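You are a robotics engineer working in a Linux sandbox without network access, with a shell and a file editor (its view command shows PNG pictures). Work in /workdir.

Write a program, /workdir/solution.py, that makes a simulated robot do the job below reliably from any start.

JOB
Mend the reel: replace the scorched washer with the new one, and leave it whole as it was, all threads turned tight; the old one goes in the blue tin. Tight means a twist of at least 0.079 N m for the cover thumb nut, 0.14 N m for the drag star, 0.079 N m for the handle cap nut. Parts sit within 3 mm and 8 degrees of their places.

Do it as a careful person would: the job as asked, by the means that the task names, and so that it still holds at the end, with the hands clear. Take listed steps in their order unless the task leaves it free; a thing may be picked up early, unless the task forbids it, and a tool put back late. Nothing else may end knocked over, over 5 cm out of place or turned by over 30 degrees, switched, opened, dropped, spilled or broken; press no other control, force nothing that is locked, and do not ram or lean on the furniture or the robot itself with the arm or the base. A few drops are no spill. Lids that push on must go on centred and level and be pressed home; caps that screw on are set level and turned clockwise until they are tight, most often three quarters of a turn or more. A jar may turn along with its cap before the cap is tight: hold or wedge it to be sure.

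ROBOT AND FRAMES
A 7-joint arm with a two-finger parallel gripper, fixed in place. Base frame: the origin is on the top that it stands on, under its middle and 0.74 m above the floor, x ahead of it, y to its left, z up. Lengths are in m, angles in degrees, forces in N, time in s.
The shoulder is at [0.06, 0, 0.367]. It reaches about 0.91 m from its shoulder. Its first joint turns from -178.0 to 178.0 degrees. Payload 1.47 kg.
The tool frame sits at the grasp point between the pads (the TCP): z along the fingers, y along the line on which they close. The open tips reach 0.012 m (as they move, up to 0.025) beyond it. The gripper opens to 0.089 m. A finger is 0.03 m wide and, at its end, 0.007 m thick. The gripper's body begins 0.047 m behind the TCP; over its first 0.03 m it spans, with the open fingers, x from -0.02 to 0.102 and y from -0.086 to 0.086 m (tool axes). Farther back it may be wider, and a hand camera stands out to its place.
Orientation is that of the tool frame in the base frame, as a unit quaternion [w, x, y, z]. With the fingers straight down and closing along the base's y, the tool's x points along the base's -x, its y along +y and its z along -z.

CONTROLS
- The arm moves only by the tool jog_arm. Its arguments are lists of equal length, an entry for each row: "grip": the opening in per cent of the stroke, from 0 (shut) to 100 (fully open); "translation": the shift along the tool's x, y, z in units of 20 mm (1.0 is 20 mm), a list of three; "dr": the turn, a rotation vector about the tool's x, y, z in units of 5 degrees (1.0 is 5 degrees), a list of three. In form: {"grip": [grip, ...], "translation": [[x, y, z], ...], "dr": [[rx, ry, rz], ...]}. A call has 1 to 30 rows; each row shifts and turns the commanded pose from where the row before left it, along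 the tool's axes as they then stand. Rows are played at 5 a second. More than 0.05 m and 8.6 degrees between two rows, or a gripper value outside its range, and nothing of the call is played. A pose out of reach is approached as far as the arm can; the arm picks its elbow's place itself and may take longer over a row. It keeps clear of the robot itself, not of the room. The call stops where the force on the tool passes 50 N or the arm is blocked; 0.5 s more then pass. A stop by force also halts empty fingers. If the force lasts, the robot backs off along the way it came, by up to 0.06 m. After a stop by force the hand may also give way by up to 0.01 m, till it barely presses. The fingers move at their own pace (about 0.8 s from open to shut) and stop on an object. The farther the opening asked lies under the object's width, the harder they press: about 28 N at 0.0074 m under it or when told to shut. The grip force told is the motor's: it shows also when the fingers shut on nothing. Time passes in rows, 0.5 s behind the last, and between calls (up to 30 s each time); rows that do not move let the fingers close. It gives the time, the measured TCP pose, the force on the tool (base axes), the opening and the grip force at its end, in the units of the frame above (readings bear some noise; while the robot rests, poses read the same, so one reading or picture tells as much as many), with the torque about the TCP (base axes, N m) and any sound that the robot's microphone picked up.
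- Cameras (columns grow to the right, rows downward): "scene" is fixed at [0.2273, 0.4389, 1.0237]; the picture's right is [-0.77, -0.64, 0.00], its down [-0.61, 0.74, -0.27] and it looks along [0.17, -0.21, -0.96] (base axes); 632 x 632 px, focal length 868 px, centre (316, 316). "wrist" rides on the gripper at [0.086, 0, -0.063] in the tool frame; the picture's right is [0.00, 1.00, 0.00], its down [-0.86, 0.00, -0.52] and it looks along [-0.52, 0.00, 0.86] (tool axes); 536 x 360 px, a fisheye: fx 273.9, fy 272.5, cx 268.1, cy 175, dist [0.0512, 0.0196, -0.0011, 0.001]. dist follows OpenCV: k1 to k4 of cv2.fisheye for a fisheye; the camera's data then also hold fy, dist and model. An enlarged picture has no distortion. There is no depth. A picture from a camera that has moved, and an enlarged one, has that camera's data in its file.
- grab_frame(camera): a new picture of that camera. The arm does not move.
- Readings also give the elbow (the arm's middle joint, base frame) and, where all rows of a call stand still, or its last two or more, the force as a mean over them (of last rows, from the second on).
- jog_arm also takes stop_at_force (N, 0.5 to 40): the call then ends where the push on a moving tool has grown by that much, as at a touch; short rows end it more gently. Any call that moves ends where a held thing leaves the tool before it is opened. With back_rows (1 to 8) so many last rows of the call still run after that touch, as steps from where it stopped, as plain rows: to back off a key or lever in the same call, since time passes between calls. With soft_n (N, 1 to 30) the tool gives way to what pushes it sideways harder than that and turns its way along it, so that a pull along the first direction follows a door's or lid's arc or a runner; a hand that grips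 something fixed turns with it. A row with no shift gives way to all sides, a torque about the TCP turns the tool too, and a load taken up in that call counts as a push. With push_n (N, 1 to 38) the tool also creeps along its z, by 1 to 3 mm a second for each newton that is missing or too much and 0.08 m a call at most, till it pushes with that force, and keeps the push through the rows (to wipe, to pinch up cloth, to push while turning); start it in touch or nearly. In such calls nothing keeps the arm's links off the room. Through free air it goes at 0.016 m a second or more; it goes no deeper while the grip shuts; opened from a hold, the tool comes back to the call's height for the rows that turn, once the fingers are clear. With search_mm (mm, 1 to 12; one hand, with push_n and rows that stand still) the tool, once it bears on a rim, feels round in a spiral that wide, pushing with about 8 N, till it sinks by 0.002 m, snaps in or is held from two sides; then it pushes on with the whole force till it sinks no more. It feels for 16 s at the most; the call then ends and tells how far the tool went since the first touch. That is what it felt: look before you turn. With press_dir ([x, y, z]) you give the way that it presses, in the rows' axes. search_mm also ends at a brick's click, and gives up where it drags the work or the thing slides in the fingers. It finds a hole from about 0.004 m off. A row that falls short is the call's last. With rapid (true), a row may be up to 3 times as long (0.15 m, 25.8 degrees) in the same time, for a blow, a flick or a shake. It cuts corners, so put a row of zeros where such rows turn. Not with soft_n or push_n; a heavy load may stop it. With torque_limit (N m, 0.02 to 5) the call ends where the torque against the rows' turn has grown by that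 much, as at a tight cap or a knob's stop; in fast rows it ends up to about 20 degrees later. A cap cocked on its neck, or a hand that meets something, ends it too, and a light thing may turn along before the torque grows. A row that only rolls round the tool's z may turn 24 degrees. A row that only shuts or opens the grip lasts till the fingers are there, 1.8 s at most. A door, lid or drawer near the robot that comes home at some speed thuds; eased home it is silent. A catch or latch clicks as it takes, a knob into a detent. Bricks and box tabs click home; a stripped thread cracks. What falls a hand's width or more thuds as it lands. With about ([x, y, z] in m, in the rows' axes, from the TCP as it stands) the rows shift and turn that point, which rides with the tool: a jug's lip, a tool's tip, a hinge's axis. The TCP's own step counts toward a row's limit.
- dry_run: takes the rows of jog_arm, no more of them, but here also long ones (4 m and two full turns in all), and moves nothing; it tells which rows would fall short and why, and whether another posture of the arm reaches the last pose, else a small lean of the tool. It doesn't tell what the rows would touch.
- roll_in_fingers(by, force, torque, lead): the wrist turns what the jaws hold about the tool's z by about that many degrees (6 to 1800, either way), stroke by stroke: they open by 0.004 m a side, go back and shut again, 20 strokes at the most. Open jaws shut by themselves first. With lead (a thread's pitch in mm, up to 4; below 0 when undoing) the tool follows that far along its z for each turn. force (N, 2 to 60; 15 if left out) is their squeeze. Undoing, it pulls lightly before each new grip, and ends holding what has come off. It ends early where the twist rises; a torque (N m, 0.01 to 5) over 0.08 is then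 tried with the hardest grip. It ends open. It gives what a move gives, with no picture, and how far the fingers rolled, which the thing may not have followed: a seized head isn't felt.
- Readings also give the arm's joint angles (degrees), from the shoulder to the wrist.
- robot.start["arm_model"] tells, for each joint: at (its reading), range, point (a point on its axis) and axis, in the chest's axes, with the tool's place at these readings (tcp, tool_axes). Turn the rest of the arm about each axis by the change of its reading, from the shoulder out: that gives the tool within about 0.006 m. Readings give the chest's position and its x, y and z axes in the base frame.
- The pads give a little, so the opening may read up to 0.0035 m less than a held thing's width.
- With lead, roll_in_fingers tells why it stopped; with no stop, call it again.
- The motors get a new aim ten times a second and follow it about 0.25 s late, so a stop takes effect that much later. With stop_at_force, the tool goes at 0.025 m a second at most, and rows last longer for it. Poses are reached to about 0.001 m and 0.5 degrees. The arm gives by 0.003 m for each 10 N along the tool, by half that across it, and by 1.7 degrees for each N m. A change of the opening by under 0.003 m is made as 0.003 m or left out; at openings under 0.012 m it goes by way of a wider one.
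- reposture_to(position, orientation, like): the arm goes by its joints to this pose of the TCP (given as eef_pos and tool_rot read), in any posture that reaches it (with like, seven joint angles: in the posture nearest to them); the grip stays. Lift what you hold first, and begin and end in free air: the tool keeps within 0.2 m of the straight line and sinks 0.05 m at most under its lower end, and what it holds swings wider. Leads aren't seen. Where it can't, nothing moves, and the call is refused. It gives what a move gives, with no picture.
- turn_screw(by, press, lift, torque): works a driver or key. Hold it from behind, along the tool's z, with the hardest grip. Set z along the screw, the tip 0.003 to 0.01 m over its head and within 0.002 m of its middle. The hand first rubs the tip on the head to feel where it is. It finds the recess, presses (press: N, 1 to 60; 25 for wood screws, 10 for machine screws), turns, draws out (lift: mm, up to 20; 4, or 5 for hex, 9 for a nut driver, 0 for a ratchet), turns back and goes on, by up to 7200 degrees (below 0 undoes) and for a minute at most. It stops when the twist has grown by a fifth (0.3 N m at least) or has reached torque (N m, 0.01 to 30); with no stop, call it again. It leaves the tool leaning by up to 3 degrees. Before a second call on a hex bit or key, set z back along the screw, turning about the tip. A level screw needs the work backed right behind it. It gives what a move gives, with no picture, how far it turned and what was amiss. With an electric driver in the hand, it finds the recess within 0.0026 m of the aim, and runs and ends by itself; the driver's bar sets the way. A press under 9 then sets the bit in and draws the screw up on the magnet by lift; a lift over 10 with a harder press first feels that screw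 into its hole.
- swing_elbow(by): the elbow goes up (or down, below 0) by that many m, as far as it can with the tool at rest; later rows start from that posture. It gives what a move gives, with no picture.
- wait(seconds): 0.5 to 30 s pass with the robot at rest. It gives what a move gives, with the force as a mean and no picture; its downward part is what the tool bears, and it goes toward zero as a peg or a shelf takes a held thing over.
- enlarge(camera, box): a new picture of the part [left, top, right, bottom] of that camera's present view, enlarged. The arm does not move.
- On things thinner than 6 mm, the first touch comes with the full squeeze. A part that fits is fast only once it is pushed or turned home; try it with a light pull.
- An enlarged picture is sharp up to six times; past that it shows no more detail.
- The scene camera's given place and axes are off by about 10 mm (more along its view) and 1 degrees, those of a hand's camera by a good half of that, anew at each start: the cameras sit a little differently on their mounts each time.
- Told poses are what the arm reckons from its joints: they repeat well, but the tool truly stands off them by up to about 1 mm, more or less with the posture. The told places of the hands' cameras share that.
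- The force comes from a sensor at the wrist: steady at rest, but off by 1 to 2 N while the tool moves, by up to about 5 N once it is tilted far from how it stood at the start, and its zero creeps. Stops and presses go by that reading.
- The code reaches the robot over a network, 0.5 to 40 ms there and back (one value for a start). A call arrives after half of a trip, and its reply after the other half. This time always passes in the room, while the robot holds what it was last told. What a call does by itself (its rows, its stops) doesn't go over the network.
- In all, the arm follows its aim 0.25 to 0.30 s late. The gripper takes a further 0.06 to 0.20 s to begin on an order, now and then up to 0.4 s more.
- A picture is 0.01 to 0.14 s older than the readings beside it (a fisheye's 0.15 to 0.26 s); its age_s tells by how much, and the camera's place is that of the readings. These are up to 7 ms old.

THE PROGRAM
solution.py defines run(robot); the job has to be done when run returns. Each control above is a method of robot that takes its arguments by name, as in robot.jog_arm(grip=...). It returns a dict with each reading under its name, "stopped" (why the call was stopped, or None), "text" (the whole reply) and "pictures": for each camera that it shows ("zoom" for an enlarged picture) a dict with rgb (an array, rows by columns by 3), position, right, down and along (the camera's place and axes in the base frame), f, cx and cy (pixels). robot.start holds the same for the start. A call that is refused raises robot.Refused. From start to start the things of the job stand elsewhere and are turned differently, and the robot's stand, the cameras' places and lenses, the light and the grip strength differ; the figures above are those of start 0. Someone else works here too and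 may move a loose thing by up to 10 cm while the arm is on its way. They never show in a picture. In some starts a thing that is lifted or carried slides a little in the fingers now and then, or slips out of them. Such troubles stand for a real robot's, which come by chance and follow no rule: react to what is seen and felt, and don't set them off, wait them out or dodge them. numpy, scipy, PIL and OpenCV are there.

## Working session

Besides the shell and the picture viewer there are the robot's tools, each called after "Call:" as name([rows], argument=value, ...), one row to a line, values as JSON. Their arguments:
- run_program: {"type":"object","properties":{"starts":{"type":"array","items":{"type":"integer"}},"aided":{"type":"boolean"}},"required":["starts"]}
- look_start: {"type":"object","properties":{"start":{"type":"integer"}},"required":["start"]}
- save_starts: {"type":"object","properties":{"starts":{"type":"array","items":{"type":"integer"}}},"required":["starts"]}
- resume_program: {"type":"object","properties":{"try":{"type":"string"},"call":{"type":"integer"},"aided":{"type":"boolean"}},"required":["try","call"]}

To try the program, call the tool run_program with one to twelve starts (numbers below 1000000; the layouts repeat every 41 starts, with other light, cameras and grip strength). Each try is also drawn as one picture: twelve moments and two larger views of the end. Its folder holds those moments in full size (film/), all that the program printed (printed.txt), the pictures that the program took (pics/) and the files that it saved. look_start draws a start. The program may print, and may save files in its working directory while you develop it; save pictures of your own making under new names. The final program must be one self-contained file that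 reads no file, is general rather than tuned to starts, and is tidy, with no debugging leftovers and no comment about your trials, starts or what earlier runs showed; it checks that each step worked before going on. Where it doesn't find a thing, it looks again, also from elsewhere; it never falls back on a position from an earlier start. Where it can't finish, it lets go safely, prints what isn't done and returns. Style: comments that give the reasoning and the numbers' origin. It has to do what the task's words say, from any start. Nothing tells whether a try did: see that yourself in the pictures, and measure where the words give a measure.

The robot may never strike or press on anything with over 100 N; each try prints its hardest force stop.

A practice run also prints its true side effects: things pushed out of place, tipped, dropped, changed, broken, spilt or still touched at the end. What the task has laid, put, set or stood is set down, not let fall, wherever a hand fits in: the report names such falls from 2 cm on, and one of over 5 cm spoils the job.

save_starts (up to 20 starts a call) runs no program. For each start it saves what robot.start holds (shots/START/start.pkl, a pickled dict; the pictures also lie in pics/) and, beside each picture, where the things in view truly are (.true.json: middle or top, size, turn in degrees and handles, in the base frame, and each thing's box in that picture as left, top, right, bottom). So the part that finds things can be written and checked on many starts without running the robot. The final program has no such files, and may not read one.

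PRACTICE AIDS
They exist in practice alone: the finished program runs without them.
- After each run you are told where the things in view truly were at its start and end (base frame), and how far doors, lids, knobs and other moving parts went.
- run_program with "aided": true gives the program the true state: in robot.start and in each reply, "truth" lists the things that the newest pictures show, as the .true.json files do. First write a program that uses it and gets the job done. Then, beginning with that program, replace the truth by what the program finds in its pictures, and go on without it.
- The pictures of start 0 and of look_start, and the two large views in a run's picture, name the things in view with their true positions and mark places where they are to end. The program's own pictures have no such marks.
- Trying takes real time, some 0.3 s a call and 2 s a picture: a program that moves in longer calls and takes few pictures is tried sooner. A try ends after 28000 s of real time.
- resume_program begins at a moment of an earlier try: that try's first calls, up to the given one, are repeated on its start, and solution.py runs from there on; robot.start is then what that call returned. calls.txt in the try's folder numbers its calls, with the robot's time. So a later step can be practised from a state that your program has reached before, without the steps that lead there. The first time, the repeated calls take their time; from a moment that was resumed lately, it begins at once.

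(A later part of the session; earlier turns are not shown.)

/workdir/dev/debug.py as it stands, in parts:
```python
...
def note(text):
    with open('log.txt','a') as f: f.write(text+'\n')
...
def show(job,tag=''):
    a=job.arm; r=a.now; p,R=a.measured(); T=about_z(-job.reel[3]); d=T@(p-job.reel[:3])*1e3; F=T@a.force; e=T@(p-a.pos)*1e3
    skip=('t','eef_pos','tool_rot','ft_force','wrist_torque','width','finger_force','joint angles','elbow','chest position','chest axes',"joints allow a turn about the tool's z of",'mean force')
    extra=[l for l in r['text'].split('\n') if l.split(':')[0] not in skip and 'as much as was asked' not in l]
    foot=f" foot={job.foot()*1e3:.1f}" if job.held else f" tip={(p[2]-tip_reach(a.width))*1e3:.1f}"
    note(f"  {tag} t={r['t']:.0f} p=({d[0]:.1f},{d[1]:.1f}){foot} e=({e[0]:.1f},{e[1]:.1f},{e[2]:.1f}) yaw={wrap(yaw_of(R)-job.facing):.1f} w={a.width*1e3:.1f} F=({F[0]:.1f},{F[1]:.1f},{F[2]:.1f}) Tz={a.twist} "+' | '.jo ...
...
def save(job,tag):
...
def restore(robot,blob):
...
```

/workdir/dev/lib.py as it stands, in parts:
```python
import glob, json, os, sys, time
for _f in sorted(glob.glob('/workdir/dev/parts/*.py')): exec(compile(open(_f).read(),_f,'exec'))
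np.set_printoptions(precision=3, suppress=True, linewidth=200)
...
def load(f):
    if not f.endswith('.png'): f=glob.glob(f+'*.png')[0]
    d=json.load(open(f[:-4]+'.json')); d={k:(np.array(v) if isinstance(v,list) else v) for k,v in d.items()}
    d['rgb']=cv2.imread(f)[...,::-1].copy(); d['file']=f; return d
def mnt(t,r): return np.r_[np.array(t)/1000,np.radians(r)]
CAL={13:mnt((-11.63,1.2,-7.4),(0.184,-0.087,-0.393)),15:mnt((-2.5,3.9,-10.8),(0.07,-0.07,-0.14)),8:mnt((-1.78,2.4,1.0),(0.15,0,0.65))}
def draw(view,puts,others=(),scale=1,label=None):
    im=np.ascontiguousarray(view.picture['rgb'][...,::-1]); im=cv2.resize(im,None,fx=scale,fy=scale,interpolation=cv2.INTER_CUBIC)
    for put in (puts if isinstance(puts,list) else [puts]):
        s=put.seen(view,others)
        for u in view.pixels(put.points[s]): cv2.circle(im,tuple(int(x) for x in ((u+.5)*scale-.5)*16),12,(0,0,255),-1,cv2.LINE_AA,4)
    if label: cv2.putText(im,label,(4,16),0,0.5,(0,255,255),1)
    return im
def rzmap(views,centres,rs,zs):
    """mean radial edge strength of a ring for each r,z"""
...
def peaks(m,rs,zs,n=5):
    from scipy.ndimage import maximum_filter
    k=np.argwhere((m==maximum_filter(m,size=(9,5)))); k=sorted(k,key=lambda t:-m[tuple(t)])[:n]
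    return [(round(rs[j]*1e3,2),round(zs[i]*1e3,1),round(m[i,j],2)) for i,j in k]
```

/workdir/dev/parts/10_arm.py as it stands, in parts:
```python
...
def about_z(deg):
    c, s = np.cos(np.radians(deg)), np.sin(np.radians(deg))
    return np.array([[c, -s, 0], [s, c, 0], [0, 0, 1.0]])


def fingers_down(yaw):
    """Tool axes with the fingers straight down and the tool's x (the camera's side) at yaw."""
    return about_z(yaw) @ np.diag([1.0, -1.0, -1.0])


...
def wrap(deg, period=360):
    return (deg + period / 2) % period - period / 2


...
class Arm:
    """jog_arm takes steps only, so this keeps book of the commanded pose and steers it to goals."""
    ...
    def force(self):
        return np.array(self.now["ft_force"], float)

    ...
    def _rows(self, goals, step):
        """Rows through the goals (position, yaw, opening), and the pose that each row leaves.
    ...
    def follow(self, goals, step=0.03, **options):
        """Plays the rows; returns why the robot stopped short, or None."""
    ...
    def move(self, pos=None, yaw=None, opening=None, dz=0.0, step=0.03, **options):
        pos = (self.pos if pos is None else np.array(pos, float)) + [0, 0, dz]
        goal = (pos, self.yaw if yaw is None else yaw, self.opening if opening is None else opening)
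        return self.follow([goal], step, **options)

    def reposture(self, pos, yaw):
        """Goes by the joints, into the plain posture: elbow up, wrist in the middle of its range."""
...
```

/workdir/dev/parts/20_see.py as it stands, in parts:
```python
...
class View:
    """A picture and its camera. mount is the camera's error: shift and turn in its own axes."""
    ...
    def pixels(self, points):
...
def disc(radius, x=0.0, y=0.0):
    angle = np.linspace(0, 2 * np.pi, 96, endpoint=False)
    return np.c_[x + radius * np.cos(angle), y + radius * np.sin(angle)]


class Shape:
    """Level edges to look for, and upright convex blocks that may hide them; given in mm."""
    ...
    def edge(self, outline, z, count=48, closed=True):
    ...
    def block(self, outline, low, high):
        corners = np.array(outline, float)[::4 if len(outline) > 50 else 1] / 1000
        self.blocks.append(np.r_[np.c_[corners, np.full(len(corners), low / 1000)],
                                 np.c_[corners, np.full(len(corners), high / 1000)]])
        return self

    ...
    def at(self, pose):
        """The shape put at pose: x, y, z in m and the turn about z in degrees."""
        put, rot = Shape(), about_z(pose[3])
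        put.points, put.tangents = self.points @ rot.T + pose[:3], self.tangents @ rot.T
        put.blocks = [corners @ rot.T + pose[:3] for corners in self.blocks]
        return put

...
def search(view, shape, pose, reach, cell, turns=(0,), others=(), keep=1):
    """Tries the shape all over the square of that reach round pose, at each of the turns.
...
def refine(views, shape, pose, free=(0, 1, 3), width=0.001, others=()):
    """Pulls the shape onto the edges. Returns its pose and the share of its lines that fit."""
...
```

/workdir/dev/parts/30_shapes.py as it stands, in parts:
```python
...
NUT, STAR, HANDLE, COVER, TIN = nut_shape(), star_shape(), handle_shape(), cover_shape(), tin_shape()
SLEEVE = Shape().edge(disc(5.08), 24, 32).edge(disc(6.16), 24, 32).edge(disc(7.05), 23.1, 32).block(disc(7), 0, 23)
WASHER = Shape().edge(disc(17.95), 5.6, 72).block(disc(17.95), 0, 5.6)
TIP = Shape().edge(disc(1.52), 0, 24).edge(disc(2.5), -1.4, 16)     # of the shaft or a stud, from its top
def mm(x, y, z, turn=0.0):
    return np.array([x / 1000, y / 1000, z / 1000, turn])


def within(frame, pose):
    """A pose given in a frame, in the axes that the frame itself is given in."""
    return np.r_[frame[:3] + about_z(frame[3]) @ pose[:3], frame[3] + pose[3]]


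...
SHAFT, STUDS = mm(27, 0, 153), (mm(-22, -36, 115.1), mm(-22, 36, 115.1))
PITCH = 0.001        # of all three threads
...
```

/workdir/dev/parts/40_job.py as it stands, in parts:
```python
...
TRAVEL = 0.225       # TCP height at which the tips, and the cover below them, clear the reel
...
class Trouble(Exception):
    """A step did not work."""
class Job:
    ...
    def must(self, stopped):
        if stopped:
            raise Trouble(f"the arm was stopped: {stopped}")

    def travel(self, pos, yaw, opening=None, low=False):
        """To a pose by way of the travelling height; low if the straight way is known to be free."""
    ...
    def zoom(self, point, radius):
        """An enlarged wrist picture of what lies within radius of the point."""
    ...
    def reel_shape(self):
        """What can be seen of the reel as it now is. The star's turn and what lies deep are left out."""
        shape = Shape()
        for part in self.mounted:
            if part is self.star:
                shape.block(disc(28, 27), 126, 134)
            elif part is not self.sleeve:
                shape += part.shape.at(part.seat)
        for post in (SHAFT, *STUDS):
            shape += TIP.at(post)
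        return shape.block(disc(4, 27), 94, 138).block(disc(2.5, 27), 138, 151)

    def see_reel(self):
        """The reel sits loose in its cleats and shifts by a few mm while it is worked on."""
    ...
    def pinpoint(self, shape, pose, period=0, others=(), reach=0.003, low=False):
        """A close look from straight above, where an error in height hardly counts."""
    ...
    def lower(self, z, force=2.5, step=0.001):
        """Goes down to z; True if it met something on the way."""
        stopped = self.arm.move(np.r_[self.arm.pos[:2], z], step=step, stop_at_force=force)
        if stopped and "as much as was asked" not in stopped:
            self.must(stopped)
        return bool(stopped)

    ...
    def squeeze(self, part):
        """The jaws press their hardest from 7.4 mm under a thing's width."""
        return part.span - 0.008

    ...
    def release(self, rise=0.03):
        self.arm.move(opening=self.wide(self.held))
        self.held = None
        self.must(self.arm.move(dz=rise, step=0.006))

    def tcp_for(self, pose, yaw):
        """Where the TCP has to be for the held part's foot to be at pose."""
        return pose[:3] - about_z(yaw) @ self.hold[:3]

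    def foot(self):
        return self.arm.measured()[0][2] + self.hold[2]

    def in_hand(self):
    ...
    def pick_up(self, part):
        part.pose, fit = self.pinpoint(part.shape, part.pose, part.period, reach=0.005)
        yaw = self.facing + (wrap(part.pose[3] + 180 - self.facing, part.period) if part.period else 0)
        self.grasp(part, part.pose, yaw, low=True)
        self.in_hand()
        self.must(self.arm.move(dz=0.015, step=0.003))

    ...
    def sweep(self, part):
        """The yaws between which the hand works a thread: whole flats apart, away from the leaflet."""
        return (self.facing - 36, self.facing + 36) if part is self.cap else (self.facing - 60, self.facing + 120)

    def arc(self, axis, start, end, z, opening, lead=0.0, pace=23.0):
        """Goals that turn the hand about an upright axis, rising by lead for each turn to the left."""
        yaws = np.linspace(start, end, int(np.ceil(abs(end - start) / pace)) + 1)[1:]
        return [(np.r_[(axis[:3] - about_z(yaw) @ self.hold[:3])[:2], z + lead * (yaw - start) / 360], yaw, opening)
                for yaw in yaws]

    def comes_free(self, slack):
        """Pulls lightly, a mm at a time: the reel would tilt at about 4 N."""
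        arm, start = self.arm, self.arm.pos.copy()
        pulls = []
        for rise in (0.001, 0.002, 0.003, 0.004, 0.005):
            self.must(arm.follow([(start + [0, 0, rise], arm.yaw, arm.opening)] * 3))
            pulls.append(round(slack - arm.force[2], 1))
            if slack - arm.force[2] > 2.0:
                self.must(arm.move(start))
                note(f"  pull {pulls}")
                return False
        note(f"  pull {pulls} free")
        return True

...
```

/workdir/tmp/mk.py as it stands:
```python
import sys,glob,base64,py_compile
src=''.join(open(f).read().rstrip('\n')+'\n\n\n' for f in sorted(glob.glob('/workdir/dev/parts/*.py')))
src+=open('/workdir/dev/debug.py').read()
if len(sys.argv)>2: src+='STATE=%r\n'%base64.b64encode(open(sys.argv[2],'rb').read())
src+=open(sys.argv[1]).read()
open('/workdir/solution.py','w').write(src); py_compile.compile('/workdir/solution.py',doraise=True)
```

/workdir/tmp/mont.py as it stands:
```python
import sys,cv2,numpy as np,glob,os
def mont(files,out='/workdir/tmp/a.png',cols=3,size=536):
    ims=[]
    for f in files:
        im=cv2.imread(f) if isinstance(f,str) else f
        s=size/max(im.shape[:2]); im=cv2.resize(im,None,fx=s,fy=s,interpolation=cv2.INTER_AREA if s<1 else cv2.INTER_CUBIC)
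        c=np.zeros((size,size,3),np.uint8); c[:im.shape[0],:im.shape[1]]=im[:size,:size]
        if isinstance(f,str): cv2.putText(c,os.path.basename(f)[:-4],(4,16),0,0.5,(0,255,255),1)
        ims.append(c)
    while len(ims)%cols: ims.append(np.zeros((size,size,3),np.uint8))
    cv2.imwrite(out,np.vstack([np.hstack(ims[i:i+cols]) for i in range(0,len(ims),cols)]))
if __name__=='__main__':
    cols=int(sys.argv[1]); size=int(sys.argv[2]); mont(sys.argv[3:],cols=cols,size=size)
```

```bash
cd /workdir; ls runs/018_start16 | tr '\n' ' '; grep -v "calib view\|^place\|undo [2-5]" runs/018_start16/log.txt | cut -c1-130; echo; tail -22 runs/018_start13/log.txt | cut -c1-140; tail -14 runs/018_start37/log.txt | cut -c1-140
```

```text
calls.txt film film.png log.txt pics printed.txt solution.py state_0.pkl state_1.pkl state_2.pkl state_3.pkl state_4.pkl state_5.pkl state_6.pkl state_7.pkl guess 0.58 [  0.572  -0.12    0.012 184.   ]
mount [ 6.963  4.053 16.993] [ 0.085 -0.518  0.203] reel [   0.559   -0.125    0.    -180.095] error 0.28
tin 0.91 [  0.223  -0.188   0.018 176.   ]
washer 0.91 [ 0.17  -0.114  0.03   0.   ]
== handle cap nut
reel 0.84 0.90 [-0.172  0.276  0.    -0.015]
  pinpoint 0.71 0.74 [ 0.024 -0.232  0.     0.   ]
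  grasp t=54 p=(30.3,-2.7) tip=146.9 e=(-0.0,-0.1,-0.2) yaw=-36.3 w=15.2 F=(0.7,0.2,-0.1) Tz=0.0 
  undo 1.0 t=72 p=(30.3,2.1) foot=144.9 e=(0.0,-0.0,-0.3) yaw=36.1 w=15.2 F=(-0.4,1.5,-0.3) Tz=0.0 
  pull [np.float64(2.2)]
  pull [np.float64(2.7)]
  undo 6.0 t=184 p=(30.7,2.6) foot=150.0 e=(0.3,0.5,-0.2) yaw=36.1 w=15.2 F=(-0.3,-0.3,0.2) Tz=0.0 
  pull [np.float64(0.1), np.float64(0.3), np.float64(0.3), np.float64(0.3), np.float64(0.2)] free
off after 6.0
  lifted None t=191 p=(30.7,2.2) foot=158.8 e=(0.3,0.1,-0.2) yaw=35.9 w=15.2 F=(-0.0,0.1,-0.2) Tz=0.0 
  in hand 0.61 0.87 [0.795 0.445 0.    0.   ] 0.93 [-0.281  0.6   -1.145  0.   ]
  set True 0.8 t=198 p=(-110.7,-75.0) foot=18.8 e=(0.3,-0.1,0.0) yaw=0.1 w=15.2 F=(-0.2,-0.2,0.1) Tz=0.0 
  pinpoint 0.79 0.95 [ 0.163 -0.102  0.     0.   ]
[saved 7 at call 108]
== handle
reel 0.81 0.88 [ 0.395 -0.664  0.    -0.215]
  pinpoint 0.83 0.88 [ 0.247  0.449  0.    -0.08 ]
  grasp t=216 p=(27.0,0.0) tip=139.3 e=(-0.3,-0.5,0.3) yaw=-0.2 w=15.2 F=(0.1,1.3,0.2) Tz=0.0 
  lifted None t=219 p=(27.7,0.9) foot=158.9 e=(0.4,0.4,-0.1) yaw=-0.1 w=15.2 F=(-0.0,0.1,-0.7) Tz=0.0 
  in hand 0.83 0.77 [0.218 0.432 0.    0.117] 0.75 [ 0.028  0.473 -0.268  0.07 ]
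  set True -0.1 t=226 p=(29.5,-150.0) foot=17.9 e=(-0.2,0.0,0.0) yaw=-0.2 w=15.2 F=(0.2,0.3,0.4) Tz=-0.01 
  pinpoint 0.96 0.95 [-0.034 -0.606  0.    -0.175]
[saved 6 at call 127]
== drag star
reel 0.89 0.94 [ 0.114 -0.057  0.    -0.092]
  pinpoint 0.89 0.68 [ 0.383  0.386  0.    -0.289]
  grasp t=245 p=(27.2,0.2) tip=126.8 e=(-0.2,-0.1,-0.2) yaw=-60.3 w=50.0 F=(-2.4,-1.1,0.0) Tz=0.02 
  undo 1.0 t=254 p=(26.5,2.0) foot=125.5 e=(-0.8,1.6,0.3) yaw=119.9 w=50.0 F=(-1.4,3.4,-0.2) Tz=-0.02 
  pull [np.float64(1.3), np.float64(3.1)]
  undo 6.0 t=321 p=(26.3,2.0) foot=130.7 e=(-1.0,1.6,0.5) yaw=119.9 w=50.0 F=(-1.8,3.1,-0.2) Tz=-0.01 
  pull [np.float64(0.0), np.float64(2.3)]
  pull [np.float64(0.8), np.float64(0.9), np.float64(0.9), np.float64(1.2), np.float64(0.9)] free
off after 6.5
  lifted None t=338 p=(27.3,0.4) foot=159.1 e=(-0.0,0.0,0.1) yaw=119.6 w=50.0 F=(-0.1,-0.2,-0.3) Tz=-0.01 
  in hand 0.76 0.67 [ 2.171  0.254  0.    -0.489] 0.81 [ 3.363  0.184  1.118 -0.108]
  set True 0.0 t=348 p=(-115.6,0.6) foot=18.0 e=(-0.6,0.6,0.0) yaw=-0.0 w=50.0 F=(-0.3,0.1,0.5) Tz=-0.01 
  pinpoint 0.81 0.55 [-0.715  1.386  0.     0.034]
[saved 5 at call 182]
== sleeve
reel 0.86 0.89 [ 0.096 -0.033  0.     1.785]
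  pinpoint 0.85 0.91 [-0.276 -0.269  0.     0.   ]
  grasp t=366 p=(26.7,0.0) tip=109.8 e=(-0.0,0.3,-1.2) yaw=0.0 w=13.6 F=(-0.5,0.4,-0.1) Tz=-0.01 
  lifted None t=370 p=(26.3,-0.1) foot=158.3 e=(-0.4,0.2,-0.7) yaw=0.0 w=13.6 F=(0.0,0.0,-0.3) Tz=-0.01 
  in hand 0.73 0.88 [-0.515  0.689  0.     0.   ] 0.89 [-0.235  0.662  0.236  0.   ]
  set True -0.2 t=377 p=(-70.7,-149.5) foot=17.8 e=(-0.7,0.4,0.0) yaw=0.0 w=13.6 F=(-0.2,0.1,0.3) Tz=0.0 
  pinpoint 0.91 0.95 [-0.418 -0.124  0.     0.   ]
[saved 4 at call 201]
== cover thumb nut
reel 0.87 0.89 [-0.002 -0.096  0.    -0.026]
  pinpoint 0.66 0.68 [ 0.077 -0.102  0.     0.   ]
  grasp t=395 p=(-22.5,36.3) tip=108.6 e=(-0.6,0.4,0.1) yaw=-60.3 w=15.9 F=(-0.4,0.3,0.2) Tz=-0.01 
  undo 1.0 t=403 p=(-22.2,36.1) foot=107.1 e=(-0.6,0.7,0.2) yaw=120.2 w=15.6 F=(0.0,1.2,-0.1) Tz=0.02 
  pull [np.float64(1.5), np.float64(2.0), np.float64(4.3)]
  undo 6.0 t=465 p=(-22.0,35.7) foot=112.2 e=(-0.4,0.3,0.3) yaw=120.2 w=15.2 F=(-1.9,1.9,0.3) Tz=-0.01 
  pull [np.float64(0.6), np.float64(0.3), np.float64(0.0), np.float64(0.2), np.float64(0.5)] free
off after 6.0
  lifted None t=472 p=(-21.2,35.0) foot=121.0 e=(0.4,-0.4,-0.1) yaw=120.0 w=15.2 F=(-0.1,0.1,-0.3) Tz=-0.01 
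  in hand 0.59 0.88 [2.269 0.029 0.    0.   ] 0.90 [ 0.936  0.168 -1.322  0.   ]
  set True 1.3 t=481 p=(124.8,-150.8) foot=19.3 e=(0.4,-0.8,0.0) yaw=0.0 w=15.2 F=(0.1,-0.0,0.7) Tz=0.0 
  pinpoint 0.78 0.95 [-0.998 -0.499  0.     0.   ]
[saved 3 at call 252]
== cover thumb nut
reel 0.82 0.87 [ 0.318 -0.392  0.    -0.04 ]
  pinpoint 0.80 0.71 [-0.289  0.37   0.     0.   ]
  grasp t=502 p=(-22.5,-35.0) tip=109.7 e=(-0.1,0.6,1.2) yaw=-60.0 w=15.9 F=(-0.3,-0.4,0.0) Tz=0.0 
  undo 1.0 t=510 p=(-22.0,-36.2) foot=106.5 e=(-0.1,0.0,0.7) yaw=120.0 w=15.9 F=(0.3,-1.4,-0.3) Tz=-0.02 
  pull [np.float64(3.0)]
  undo 6.0 t=572 p=(-22.0,-35.7) foot=111.6 e=(-0.0,0.5,0.8) yaw=119.9 w=15.2 F=(-0.0,-0.6,-0.1) Tz=0.0 
  pull [np.float64(0.2), np.float64(0.5), np.float64(0.3), np.float64(0.5), np.float64(0.5)] free
off after 6.0
  lifted None t=578 p=(-21.7,-36.0) foot=122.0 e=(0.3,0.2,0.9) yaw=119.7 w=15.2 F=(-0.5,-0.1,-0.3) Tz=-0.01 
  in hand 0.64 0.74 [ 1.947 -0.042  0.     0.   ] 0.87 [ 0.582  0.104 -1.427  0.   ]
  set True 0.6 t=587 p=(-30.4,-149.8) foot=18.6 e=(0.3,0.2,0.0) yaw=-0.0 w=15.2 F=(0.1,-0.1,0.3) Tz=0.0 
  pinpoint 0.75 0.89 [ 0.125 -0.016  0.     0.   ]
[saved 2 at call 301]
== cover
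reel 0.80 0.82 [-0.25   0.428  0.     0.606]
  pinpoint 0.86 0.85 [0.099 0.057 0.    0.015]
  grasp t=605 p=(0.1,0.8) tip=109.6 e=(0.0,0.8,0.6) yaw=-0.1 w=22.0 F=(-0.4,0.1,-0.1) Tz=0.01 
  lifted None t=612 p=(0.2,-0.4) foot=159.0 e=(0.1,-0.4,0.0) yaw=-0.1 w=22.0 F=(-0.2,0.0,-1.0) Tz=0.0 
  in hand 0.81 0.74 [  0.506   0.43    0.    359.875] 0.73 [0.535 0.448 0.166 0.188]
  set True -0.1 t=618 p=(170.1,-0.2) foot=17.9 e=(0.1,-0.1,0.0) yaw=-0.2 w=22.0 F=(-0.4,0.0,0.0) Tz=-0.01 
  pinpoint 0.93 0.66 [-0.076 -0.494  0.    -0.092]
[saved 1 at call 320]
reel 0.70 0.82 [ 0.056  0.004  0.    -0.008]
  pinpoint 0.93 0.90 [-0.219 -0.092  0.     0.   ]
  grasp t=651 p=(26.9,-0.3) tip=95.5 e=(0.1,-0.2,0.5) yaw=0.0 w=36.0 F=(-0.3,0.1,0.0) Tz=0.0 
  lifted None t=656 p=(27.2,0.1) foot=158.6 e=(0.5,0.2,-0.4) yaw=0.0 w=36.0 F=(-0.4,0.1,-0.9) Tz=0.0 
  in hand 0.68 0.53 [3.825 0.711 0.    0.   ] 0.51 [ 3.679  0.482 -0.026  0.   ]
tin 0.95 0.95 [  0.216  -0.196   0.018 175.814]
  set True 0.2 t=666 p=(216.2,-196.3) foot=22.2 e=(-0.1,-0.3,0.0) yaw=-0.1 w=36.0 F=(-0.1,0.3,0.3) Tz=-0.01 
[saved 0 at call 351]

Traceback (most recent call last):
  File "solution.py", line 888, in run
    try: f(robot)
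         ~^^^^^^^
  File "solution.py", line 928, in run
    note(f"== {part.name}"); job.take_off(part); job.lay_down(part); save(job,str(len(job.mounted)))
                                                 ~~~~~~~~~~~~^^^^^^
  File "solution.py", line 794, in lay_down
    part.pose, fit = self.pinpoint(part.shape, pose, part.period, low=True)
                     ~~~~~~~~~~~~~^^^^^^^^^^^^^^^^^^^^^^^^^^^^^^^^^^^^^^^^^
  File "solution.py", line 654, in pinpoint
    view = self.look(middle, radius, max(0.125, 3 * radius), low=low)
  File "solution.py", line 538, in look
    self.travel(eye - rot @ (self.lens_at + self.lens_axes.T @ self.mount[:3]), yaw, low=low)
    ~~~~~~~~~~~^^^^^^^^^^^^^^^^^^^^^^^^^^^^^^^^^^^^^^^^^^^^^^^^^^^^^^^^^^^^^^^^^^^^^^^^^^^^^^
  File "solution.py", line 508, in travel
    self.must(arm.follow(goals + [(np.array(pos[:3]), yaw, opening)]))
    ~~~~~~~~~^^^^^^^^^^^^^^^^^^^^^^^^^^^^^^^^^^^^^^^^^^^^^^^^^^^^^^^^^
  File "solution.py", line 498, in must
    raise Trouble(f"the arm was stopped: {stopped}")
<run_path>.Trouble: the arm was stopped: the pose is out of reach

                           ~~~~~~~~~~~^^
  File "solution.py", line 870, in discard
    self.set_down(self.tin + [0, 0, 0.004, 0], self.facing)
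    ~~~~~~~~~~~~~^^^^^^^^^^^^^^^^^^^^^^^^^^^^^^^^^^^^^^^^^^
  File "solution.py", line 784, in set_down
    self.travel(pos + [0, 0, 0.008], yaw)
    ~~~~~~~~~~~^^^^^^^^^^^^^^^^^^^^^^^^^^
  File "solution.py", line 508, in travel
    self.must(arm.follow(goals + [(np.array(pos[:3]), yaw, opening)]))
    ~~~~~~~~~^^^^^^^^^^^^^^^^^^^^^^^^^^^^^^^^^^^^^^^^^^^^^^^^^^^^^^^^^
  File "solution.py", line 498, in must
    raise Trouble(f"the arm was stopped: {stopped}")
<run_path>.Trouble: the arm was stopped: the pose is out of reach
```

```bash
cd /workdir; f=$(ls runs/018_start16/pics/*zoom.png | tail -13); python3 tmp/mont.py 4 420 $(echo "$f" | sed -n '1p;3p;6p;7p;10p;11p') $(ls runs/018_start37/film/* | tail -2); ls runs/018_start37/film
```

```text
00_0s.png
01_28s.png
02_70s.png
03_94s.png
04_120s.png
05_152s.png
06_215s.png
07_270s.png
08_340s.png
09_426s.png
10_586s.png
11_656s.png
```

View /workdir/tmp/a.png

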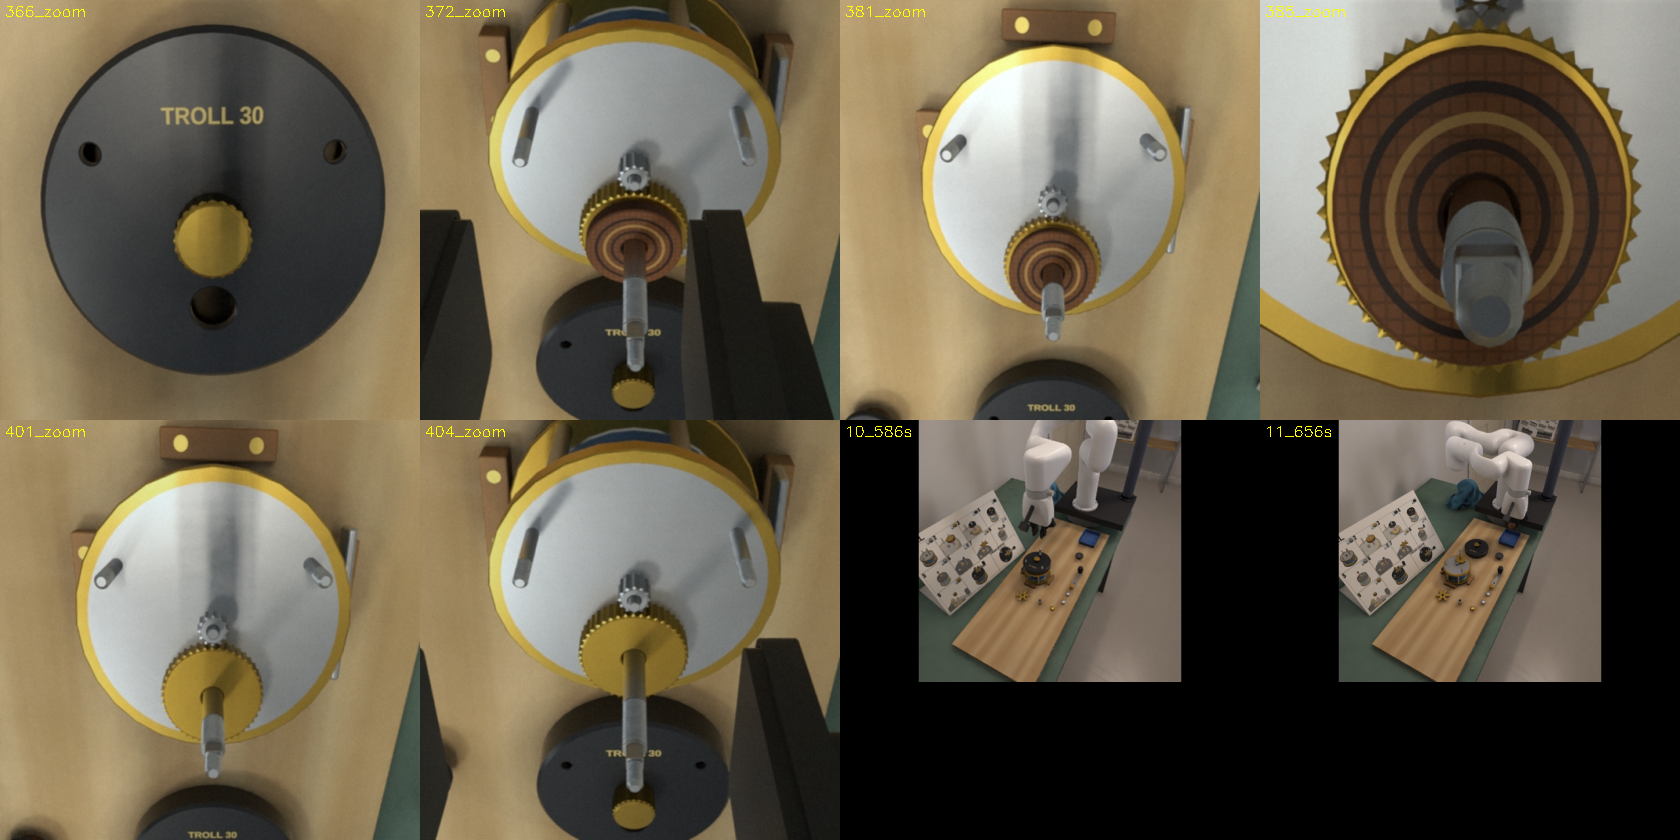

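```bash
cd /workdir; cat > dev/r2.py <<'E'
@guarded
def run(robot):
    a=Arm(robot)
    def dry(goals,tag):
        rows=a._rows(goals,0.04); 
        # merge into long rows
        T=[];D=[];pos,rot=a.pos,a.rot
        for g,y,lean in goals:
            R=Rotation.from_rotvec(about_z(az)@[0,np.radians(lean),0]).as_matrix()@fingers_down(y)
            T.append((rot.T@(g-pos)/0.02).tolist()); D.append((np.degrees(Rotation.from_matrix(rot.T@R).as_rotvec())/5).tolist()); pos,rot=g,R
        r=robot.dry_run(grip=[40]*len(T),translation=T,dr=D)
        note(tag+' '+r['text'].replace('\n',' | ')[:330])
    for az in (31,-55,0):
        P=lambda r,z:np.array([0.06,0,z])+about_z(az)[:,0]*r
        a.reposture(P(0.35,0.225),az); note(str(a.now['joint angles']))
        for r in (0.25,0.22,0.2,0.185,0.17):
            dry([(P(r,0.225),az,0),(P(r,0.12),az,0),(P(r,0.045),az,0)],f'az{az} r{r}')
        for lean in (5,10,15):
            dry([(P(0.17,0.225),az,lean),(P(0.17,0.12),az,lean),(P(0.17,0.045),az,lean)],f'az{az} r.17 lean{lean}')
    az=31;P=lambda r,z:np.array([0.06,0,z])+about_z(az)[:,0]*r
    a.reposture(P(0.35,0.225),az)
    for r in (0.3,0.25,0.22,0.2,0.185):
        a.move(P(r,0.225)); s=a.move(P(r,0.12)); note(f"{r} {s} {a.now['joint angles']} {a.now['elbow']}"); a.move(P(r,0.225))
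    a.move(P(0.45,0.225)); note(f"{a.now['joint angles']}")
    for r in (0.62,0.64,0.66,0.68,0.7): dry([(P(r,0.225),az,0),(P(r,0.12),az,0),(P(r,0.045),az,0)],f'far r{r}')
E
python3 tmp/mk.py dev/r2.py
```

```text
(no output)
```

Call:
run_program(starts=[37])

```text
start 37: the program ran to its end; ended at 32 s after 49 calls; force stops 0; side effects: none; picture: runs/019_start37/film.png
truly, at the start (base frame, m): new washer middle [0.34, 0.09, 0.033], turned 180.0 degrees; reel side cover middle [0.51, -0.025, 0.103], turned 180.0 degrees; drag sleeve middle [0.483, -0.025, 0.112], turned -180.0 degrees; reel handle middle [0.466, -0.025, 0.159], turned 180.0 degrees; cover thumb nut middle [0.532, 0.011, 0.112], turned 180.0 degrees; cover thumb nut middle [0.532, -0.061, 0.112], turned 180.0 degrees; drag star middle [0.483, -0.025, 0.129], turned 180.0 degrees; handle cap nut middle [0.483, -0.025, 0.151], turned 180.0 degrees; tin top [0.21, 0.09, 0.022], turned -180.0 degrees; trolling reel frame middle [0.51, -0.027, 0.086], turned 180.0 degrees; blue tin middle [0.21, 0.09, 0.029], turned -180.0 degrees; reel project board middle [0.51, 0.015, 0.018], turned -180.0 degrees
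truly, at the end (base frame, m): new washer middle [0.34, 0.09, 0.033], turned 180.0 degrees; reel side cover middle [0.51, -0.025, 0.103], turned 180.0 degrees; drag sleeve middle [0.483, -0.025, 0.112], turned -180.0 degrees; reel handle middle [0.466, -0.025, 0.159], turned 180.0 degrees; cover thumb nut middle [0.532, 0.011, 0.112], turned 180.0 degrees; cover thumb nut middle [0.532, -0.061, 0.112], turned 180.0 degrees; drag star middle [0.483, -0.025, 0.129], turned 180.0 degrees; handle cap nut middle [0.483, -0.025, 0.151], turned 180.0 degrees; tin top [0.21, 0.09, 0.022], turned -180.0 degrees; reel project board middle [0.51, 0.015, 0.018], turned -180.0 degrees; trolling reel frame middle [0.51, -0.027, 0.086], turned 180.0 degrees; blue tin middle [0.21, 0.09, 0.029], turned -180.0 degrees
```

```bash
cd /workdir; cat $(ls -d runs/*_start37 | tail -1)/log.txt | cut -c1-300
```

```text
[31.9, -13.9, -0.9, 149.9, -0.5, 44.0, 0.4]
az31 r0.25 every row is in reach
az31 r0.22 every row is in reach
az31 r0.2 every row is in reach
az31 r0.185 every row is in reach
az31 r0.17 would fall short: row 2, 3 (row 2: joint 2, 4 at its end (1 is at the shoulder); short by 0.028 m and 0.0 degrees; no clear posture reaches the last pose from here; it does with the tool turned by [13.0, 8.0, 0.0] degrees about the base axes)
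az31 r.17 lean5 every row is in reach
az31 r.17 lean10 every row is in reach
az31 r.17 lean15 every row is in reach
[-55.2, -13.9, 0.2, 149.7, 0.1, 44.4, -0.2]
az-55 r0.25 every row is in reach
az-55 r0.22 every row is in reach
az-55 r0.2 every row is in reach
az-55 r0.185 every row is in reach
az-55 r0.17 would fall short: row 2, 3 (row 2: joint 2, 4 at its end (1 is at the shoulder); short by 0.028 m and 0.0 degrees; no clear posture reaches the last pose from here; it does with the tool turned by [-9.0, 12.0, 0.0] degrees about the base axes)
az-55 r.17 lean5 every row is in reach
az-55 r.17 lean10 every row is in reach
az-55 r.17 lean15 every row is in reach
[-0.4, -14.2, 0.4, 150.2, 0.2, 43.9, -0.1]
az0 r0.25 every row is in reach
az0 r0.22 every row is in reach
az0 r0.2 every row is in reach
az0 r0.185 every row is in reach
az0 r0.17 would fall short: row 2, 3 (row 2: joint 2, 4 at its end (1 is at the shoulder); short by 0.028 m and 0.0 degrees; another posture of the arm reaches the last pose)
az0 r.17 lean5 every row is in reach
az0 r.17 lean10 every row is in reach
az0 r.17 lean15 every row is in reach
0.3 None [29.3, -3.4, 1.8, 163.5, 0.3, 19.9, -0.1] [0.0901, 0.0191, 0.663]
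0.25 None [29.1, -12.7, 2.5, 173.1, 1.7, 19.6, -1.0] [0.047, -0.0043, 0.6641]
0.22 None [30.4, -19.3, 1.1, 178.9, 1.1, 20.6, -0.6] [0.019, -0.0231, 0.6609]
0.2 None [79.1, -49.5, -75.2, 176.7, -72.4, 50.5, 44.0] [0.0692, -0.22, 0.5671]
0.185 None [74.1, -55.9, -75.4, 179.8, -75.0, 56.0, 42.8] [0.0442, -0.2401, 0.5421]
[131.3, -40.3, -92.7, 126.4, -47.2, 61.5, 34.2]
far r0.62 every row is in reach
far r0.64 every row is in reach
far r0.66 every row is in reach
far r0.68 would fall short: row 1, 2, 3 (row 1: joint 1 at its end (1 is at the shoulder); short by 0.012 m and 0.0 degrees; another posture of the arm reaches the last pose)
far r0.7 would fall short: row 1, 2, 3 (row 1: joint 1 at its end (1 is at the shoulder); short by 0.034 m and 0.0 degrees; another posture of the arm reaches the last pose)
```

```bash
cd /workdir; sed -i 's/^for _f in sorted/note=print\nfor _f in sorted/' dev/lib.py; cat > tmp/d7.py <<'E'
exec(open('/workdir/dev/lib.py').read())
cal=mnt((6.963,4.053,16.993),(0.085,-0.518,0.203))
F=sorted(glob.glob('runs/018_start16/pics/*zoom.png'))
A=[View(load(f),cal) for f in F[-12:-8]]; B=[View(load(f),cal) for f in F[-4:]]
reel=np.array([0.5595,-0.1253,0,-177.8])
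sh=TIP.at(SHAFT)+TIP.at(STUDS[0])+TIP.at(STUDS[1])
_,reel=search(B[0],sh,reel,0.004,0.0002,np.arange(-3,3,.25))[0]; reel,q=refine(B,sh,reel,width=0.0005); print(_,reel,q)
def probe(name,vs,p,rr,zz,n=5):
    rs=np.arange(*rr,0.05)/1e3; zs=np.arange(*zz,0.2)/1e3
    print(name,[tuple(map(float,t)) for t in peaks(rzmap(vs,[within(reel,p)]*6,rs,zs),rs,zs,n)])
probe('plate',B,mm(0,0,0),(44,57),(70,92)); probe('gear',B,mm(27,0,0),(15,25),(84,98)); probe('gearhole',B,mm(27,0,0),(3,7),(88,98),3); probe('pinion',B,mm(0,0,0),(1,9),(84,104))
probe('old',A,mm(27,0,0),(3,20),(96,102),9); probe('stud',B,STUDS[0],(1,4),(80,118))
v=View(load(F[-5]),cal); tin=within(reel,mm(216.2,-196.3,18,175.8)); s,tin=search(v,TIN,tin,0.01,0.0005,np.arange(-5,5,.5))[0]; tin,q=refine([v],TIN,tin); print(s,q)
# fingers: rectify in the tool's y-z plane through the near face of the pads
def side(f,cal,x):
    v=View(load(f),cal); R=np.array([v.told[0],v.told[1],v.told[2]]); ty=R[0]; tx=np.cross(ty,[0,0,-1.]); tcp=v.picture['position']-tx*0.086-[0,0,0.063]
    ys,zs=np.meshgrid(np.arange(-.045,.045,.00015),np.arange(.03,-.035,-.00015)); G=tcp+tx*x+ys[...,None]*ty+zs[...,None]*[0,0,1.]
    u=v.pixels(G).astype(np.float32); im=cv2.remap(np.ascontiguousarray(v.picture['rgb'][...,::-1]),u[...,0],u[...,1],cv2.INTER_CUBIC); im=np.clip(im*2.0,0,255).astype(np.uint8)
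    for k in range(0,601,33): im[::4,min(k+3,599)]=(255,0,0)
    return im
mont([draw(v,TIN.at(tin)),side('runs/016_start13/pics/093',CAL[13],0.015),cv2.imread('runs/016_start13/pics/325_zoom.png')],cols=3,size=560)
E
python3 tmp/d7.py
```

```text
0.7005802790323893 [   0.559   -0.124    0.    -178.196] 0.560116708278656
plate [(49.15, 84.2, 0.4), (53.4, 84.0, 0.4), (53.7, 75.8, 0.29), (55.0, 80.8, 0.28), (54.05, 77.4, 0.28)]
gear [(19.9, 93.4, 0.36), (20.35, 92.6, 0.36), (21.0, 89.8, 0.31), (22.05, 97.8, 0.21), (21.9, 97.6, 0.21)]
gearhole [(4.5, 93.2, 0.38), (6.95, 88.0, 0.14), (6.95, 91.6, 0.13)]
pinion [(2.6, 93.6, 0.39), (5.5, 93.0, 0.36), (2.1, 97.8, 0.32), (1.0, 86.2, 0.32), (1.2, 88.2, 0.31)]
old [(10.25, 100.0, 0.42), (11.55, 100.2, 0.41), (14.55, 100.0, 0.41), (13.45, 100.0, 0.4), (18.05, 99.2, 0.39), (5.05, 99.8, 0.39), (13.9, 101.2, 0.36), (8.7, 100.2, 0.35), (10.75, 101.4, 0.34)]
stud [(1.45, 114.8, 0.43), (2.4, 84.2, 0.38), (2.55, 113.8, 0.35), (2.55, 112.8, 0.35), (2.7, 104.6, 0.31)]
0.9299584706624349 0.9603298306465149
```

View /workdir/tmp/a.png

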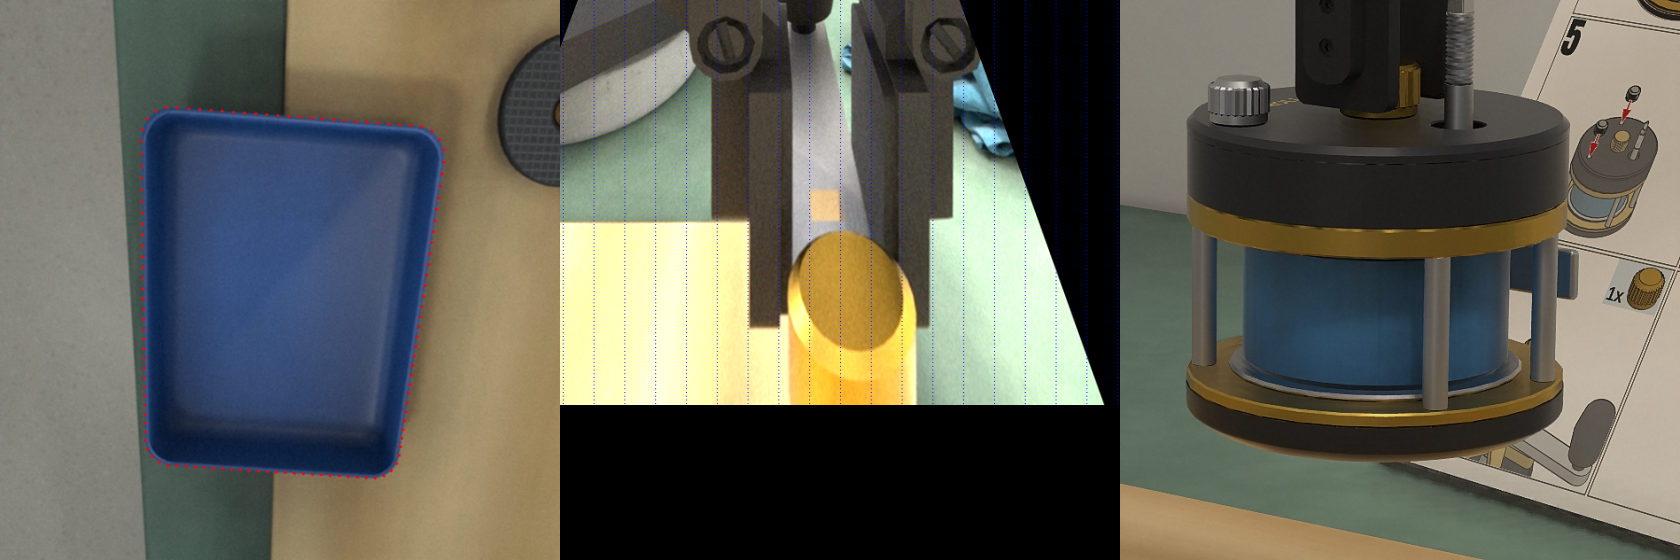

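```bash
cd /workdir; python3 - <<'E'
p='dev/parts/30_shapes.py'; s=open(p).read()
s=s.replace("WASHER = Shape().edge(disc(17.95), 5.6, 72).block(disc(17.95), 0, 5.6)","WASHER = Shape().edge(disc(17.95), 5.6, 72).edge(disc(17.95), 0.4, 72).edge(disc(4.95), 6, 16).block(disc(17.95), 0, 5.6)\nOPEN_FRAME = Shape().edge(disc(49.15), 84.2, 96).edge(disc(53.6), 84, 96).edge(disc(20, 27), 93.5).block(disc(21, 27), 84, 93.5)")
open(p,'w').write(s)
p='dev/parts/40_job.py'; s=open(p).read()
s=s.replace('''        shape = Shape()
        for part in self.mounted:
            if part is self.star:
                shape.block(disc(28, 27), 126, 134)
''','''        shape = Shape() if self.cover in self.mounted else Shape() + OPEN_FRAME
        for part in self.mounted:
            if part is self.star:
                shape.block(disc(28, 27), 126, 134)
''')
s=s.replace("pulls.append(round(slack - arm.force[2], 1))","pulls.append(round(float(slack - arm.force[2]), 1))")
s+='''
    # -- putting together ------------------------------------------------------------------------

    def seat_of(self, part):
        """Where a part's foot has to go, from a close look at the tip that it goes on over."""
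        self.see_reel()
        post = within(self.reel, part.post)
        tip, fit = self.pinpoint(TIP, post, reach=0.002, low=True)
        return within(self.reel, part.seat) + (tip - post)

    def bring_over(self, part, seat, yaw):
        arm = self.arm
        pos = self.tcp_for(seat, yaw)
        pos[2] = part.post[2] + 0.004 - self.hold[2]
        self.travel(pos, yaw)
        self.in_hand()
        show(self, "over")
        return pos

    def slide_on(self, part, seat):
        arm = self.arm
        yaw = self.facing + (wrap(seat[3] - self.hold[3] - self.facing) if part.period else 0)
        self.bring_over(part, seat, yaw)
        for _ in range(4):
            self.lower(seat[2] - self.hold[2] - 0.003, 3)
            show(self, "slid")
            if self.foot() < seat[2] + 0.0015:
                break
        else:
            raise Trouble("stuck")
        self.release(0.005)
        self.must(arm.move(np.r_[arm.pos[:2], TRAVEL], step=0.008))

    def screw_on(self, part, seat):
        arm = self.arm
        end, start = self.sweep(part)
        self.bring_over(part, seat, start)
        slack = arm.force[2]
        self.lower(seat[2] - self.hold[2], 2.5, 0.0005)
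        show(self, "touch")
        shut, wide = self.squeeze(part), self.wide(part)
        arm.move(dz=-0.001)
        show(self, "push")
        turned = 0
        while turned < 9 * 360:
            pace = 23 if turned < 4 * 360 else 9
            stopped = arm.follow(self.arc(seat, start, end, arm.pos[2], shut, PITCH, pace), torque_limit=0.07)
            turned += start - arm.yaw
            if stopped or turned < 400 or turned % 360 < 1 or turned > 1700: show(self, f"do {turned / 360:.2f}")
            if stopped:
                break
            if turned <= 360 and self.comes_free(slack):
                arm.move(dz=-0.005, step=0.001)
                arm.follow(self.arc(seat, end, start, arm.pos[2], shut, PITCH))
                show(self, "back")
                continue
            back = self.arc(seat, end, start, arm.pos[2], wide)
            self.must(arm.follow([(arm.pos, end, wide)] + back + [(*back[-1][:2], shut)]))
        log = []
        for i in range(40):
            if arm.yaw < end - 1:
                back = self.arc(seat, arm.yaw, start, arm.pos[2], wide)
                self.must(arm.follow([(arm.pos, arm.yaw, wide)] + back + [(*back[-1][:2], shut)]))
                log.append("regrip")
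            arm.follow(self.arc(seat, arm.yaw, arm.yaw - 2, arm.pos[2], shut))
            log.append(arm.twist)
            if arm.twist >= part.tight:
                break
        note(f"  tighten {log}")
        show(self, "tight")
        self.release(0.005)
        self.must(arm.move(np.r_[arm.pos[:2], TRAVEL], step=0.008))

    def put_on(self, part):
        seat = self.seat_of(part)
        self.pick_up(part)
        if part.tight:
            self.screw_on(part, seat)
        else:
            self.slide_on(part, seat)
        self.mounted.append(part)
'''
open(p,'w').write(s)
E
cat > dev/r3.py <<'E'
@guarded
def run(robot):
    job=restore(robot,STATE)
    for part in [job.new]+job.stack:
        note(f"== {part.name}"); job.put_on(part); save(job,'a'+str(len(job.mounted)))
    job.see_reel()
E
python3 tmp/mk.py dev/r3.py runs/018_start16/state_0.pkl
```

```text
(no output)
```

Call:
resume_program(try="runs/018_start16", call=351)

```text
start 16: the program ran to its end; ended at 1255 s after 305 calls; force stops 0; side effects: none; picture: runs/020_start16/film.png
truly, at the start (base frame, m): new washer middle [0.39, -0.01, 0.033], turned 180.0 degrees; reel side cover middle [0.56, -0.125, 0.103], turned 180.0 degrees; drag sleeve middle [0.533, -0.125, 0.112], turned -180.0 degrees; reel handle middle [0.516, -0.125, 0.159], turned 180.0 degrees; cover thumb nut middle [0.582, -0.089, 0.112], turned 180.0 degrees; cover thumb nut middle [0.582, -0.161, 0.112], turned 180.0 degrees; drag star middle [0.533, -0.125, 0.129], turned 180.0 degrees; handle cap nut middle [0.533, -0.125, 0.151], turned 180.0 degrees; tin top [0.337, 0.064, 0.022], turned -2.0 degrees; trolling reel frame middle [0.56, -0.127, 0.086], turned 180.0 degrees; reel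 project board middle [0.56, -0.085, 0.018], turned 180.0 degrees; blue tin middle [0.337, 0.064, 0.029], turned -2.0 degrees; reel leaflet middle [0.603, -0.405, 0.133], turned 168.0 degrees
truly, at the end (base frame, m): reel side cover middle [0.559, -0.125, 0.102], turned 177.0 degrees; drag sleeve middle [0.532, -0.124, 0.112], turned 179.0 degrees; reel handle middle [0.515, -0.123, 0.159], turned 177.0 degrees; cover thumb nut middle [0.583, -0.09, 0.112], turned 162.0 degrees; drag star middle [0.532, -0.124, 0.129], turned 0.0 degrees; handle cap nut middle [0.699, -0.141, 0.025], turned 145.0 degrees; scorched washer middle [0.337, 0.064, 0.025], turned -179.0 degrees; tin top [0.338, 0.063, 0.022], turned -3.0 degrees; reel project board middle [0.56, -0.085, 0.018], turned 180.0 degrees; trolling reel frame middle [0.559, -0.127, 0.086], turned 177.0 degrees; blue tin middle [0.338, 0.063, 0.029], turned -3.0 degrees; reel leaflet middle [0.603, -0.405, 0.133], turned 168.0 degrees
FAILED Trouble('the fingers did not close on the handle cap nut')
```

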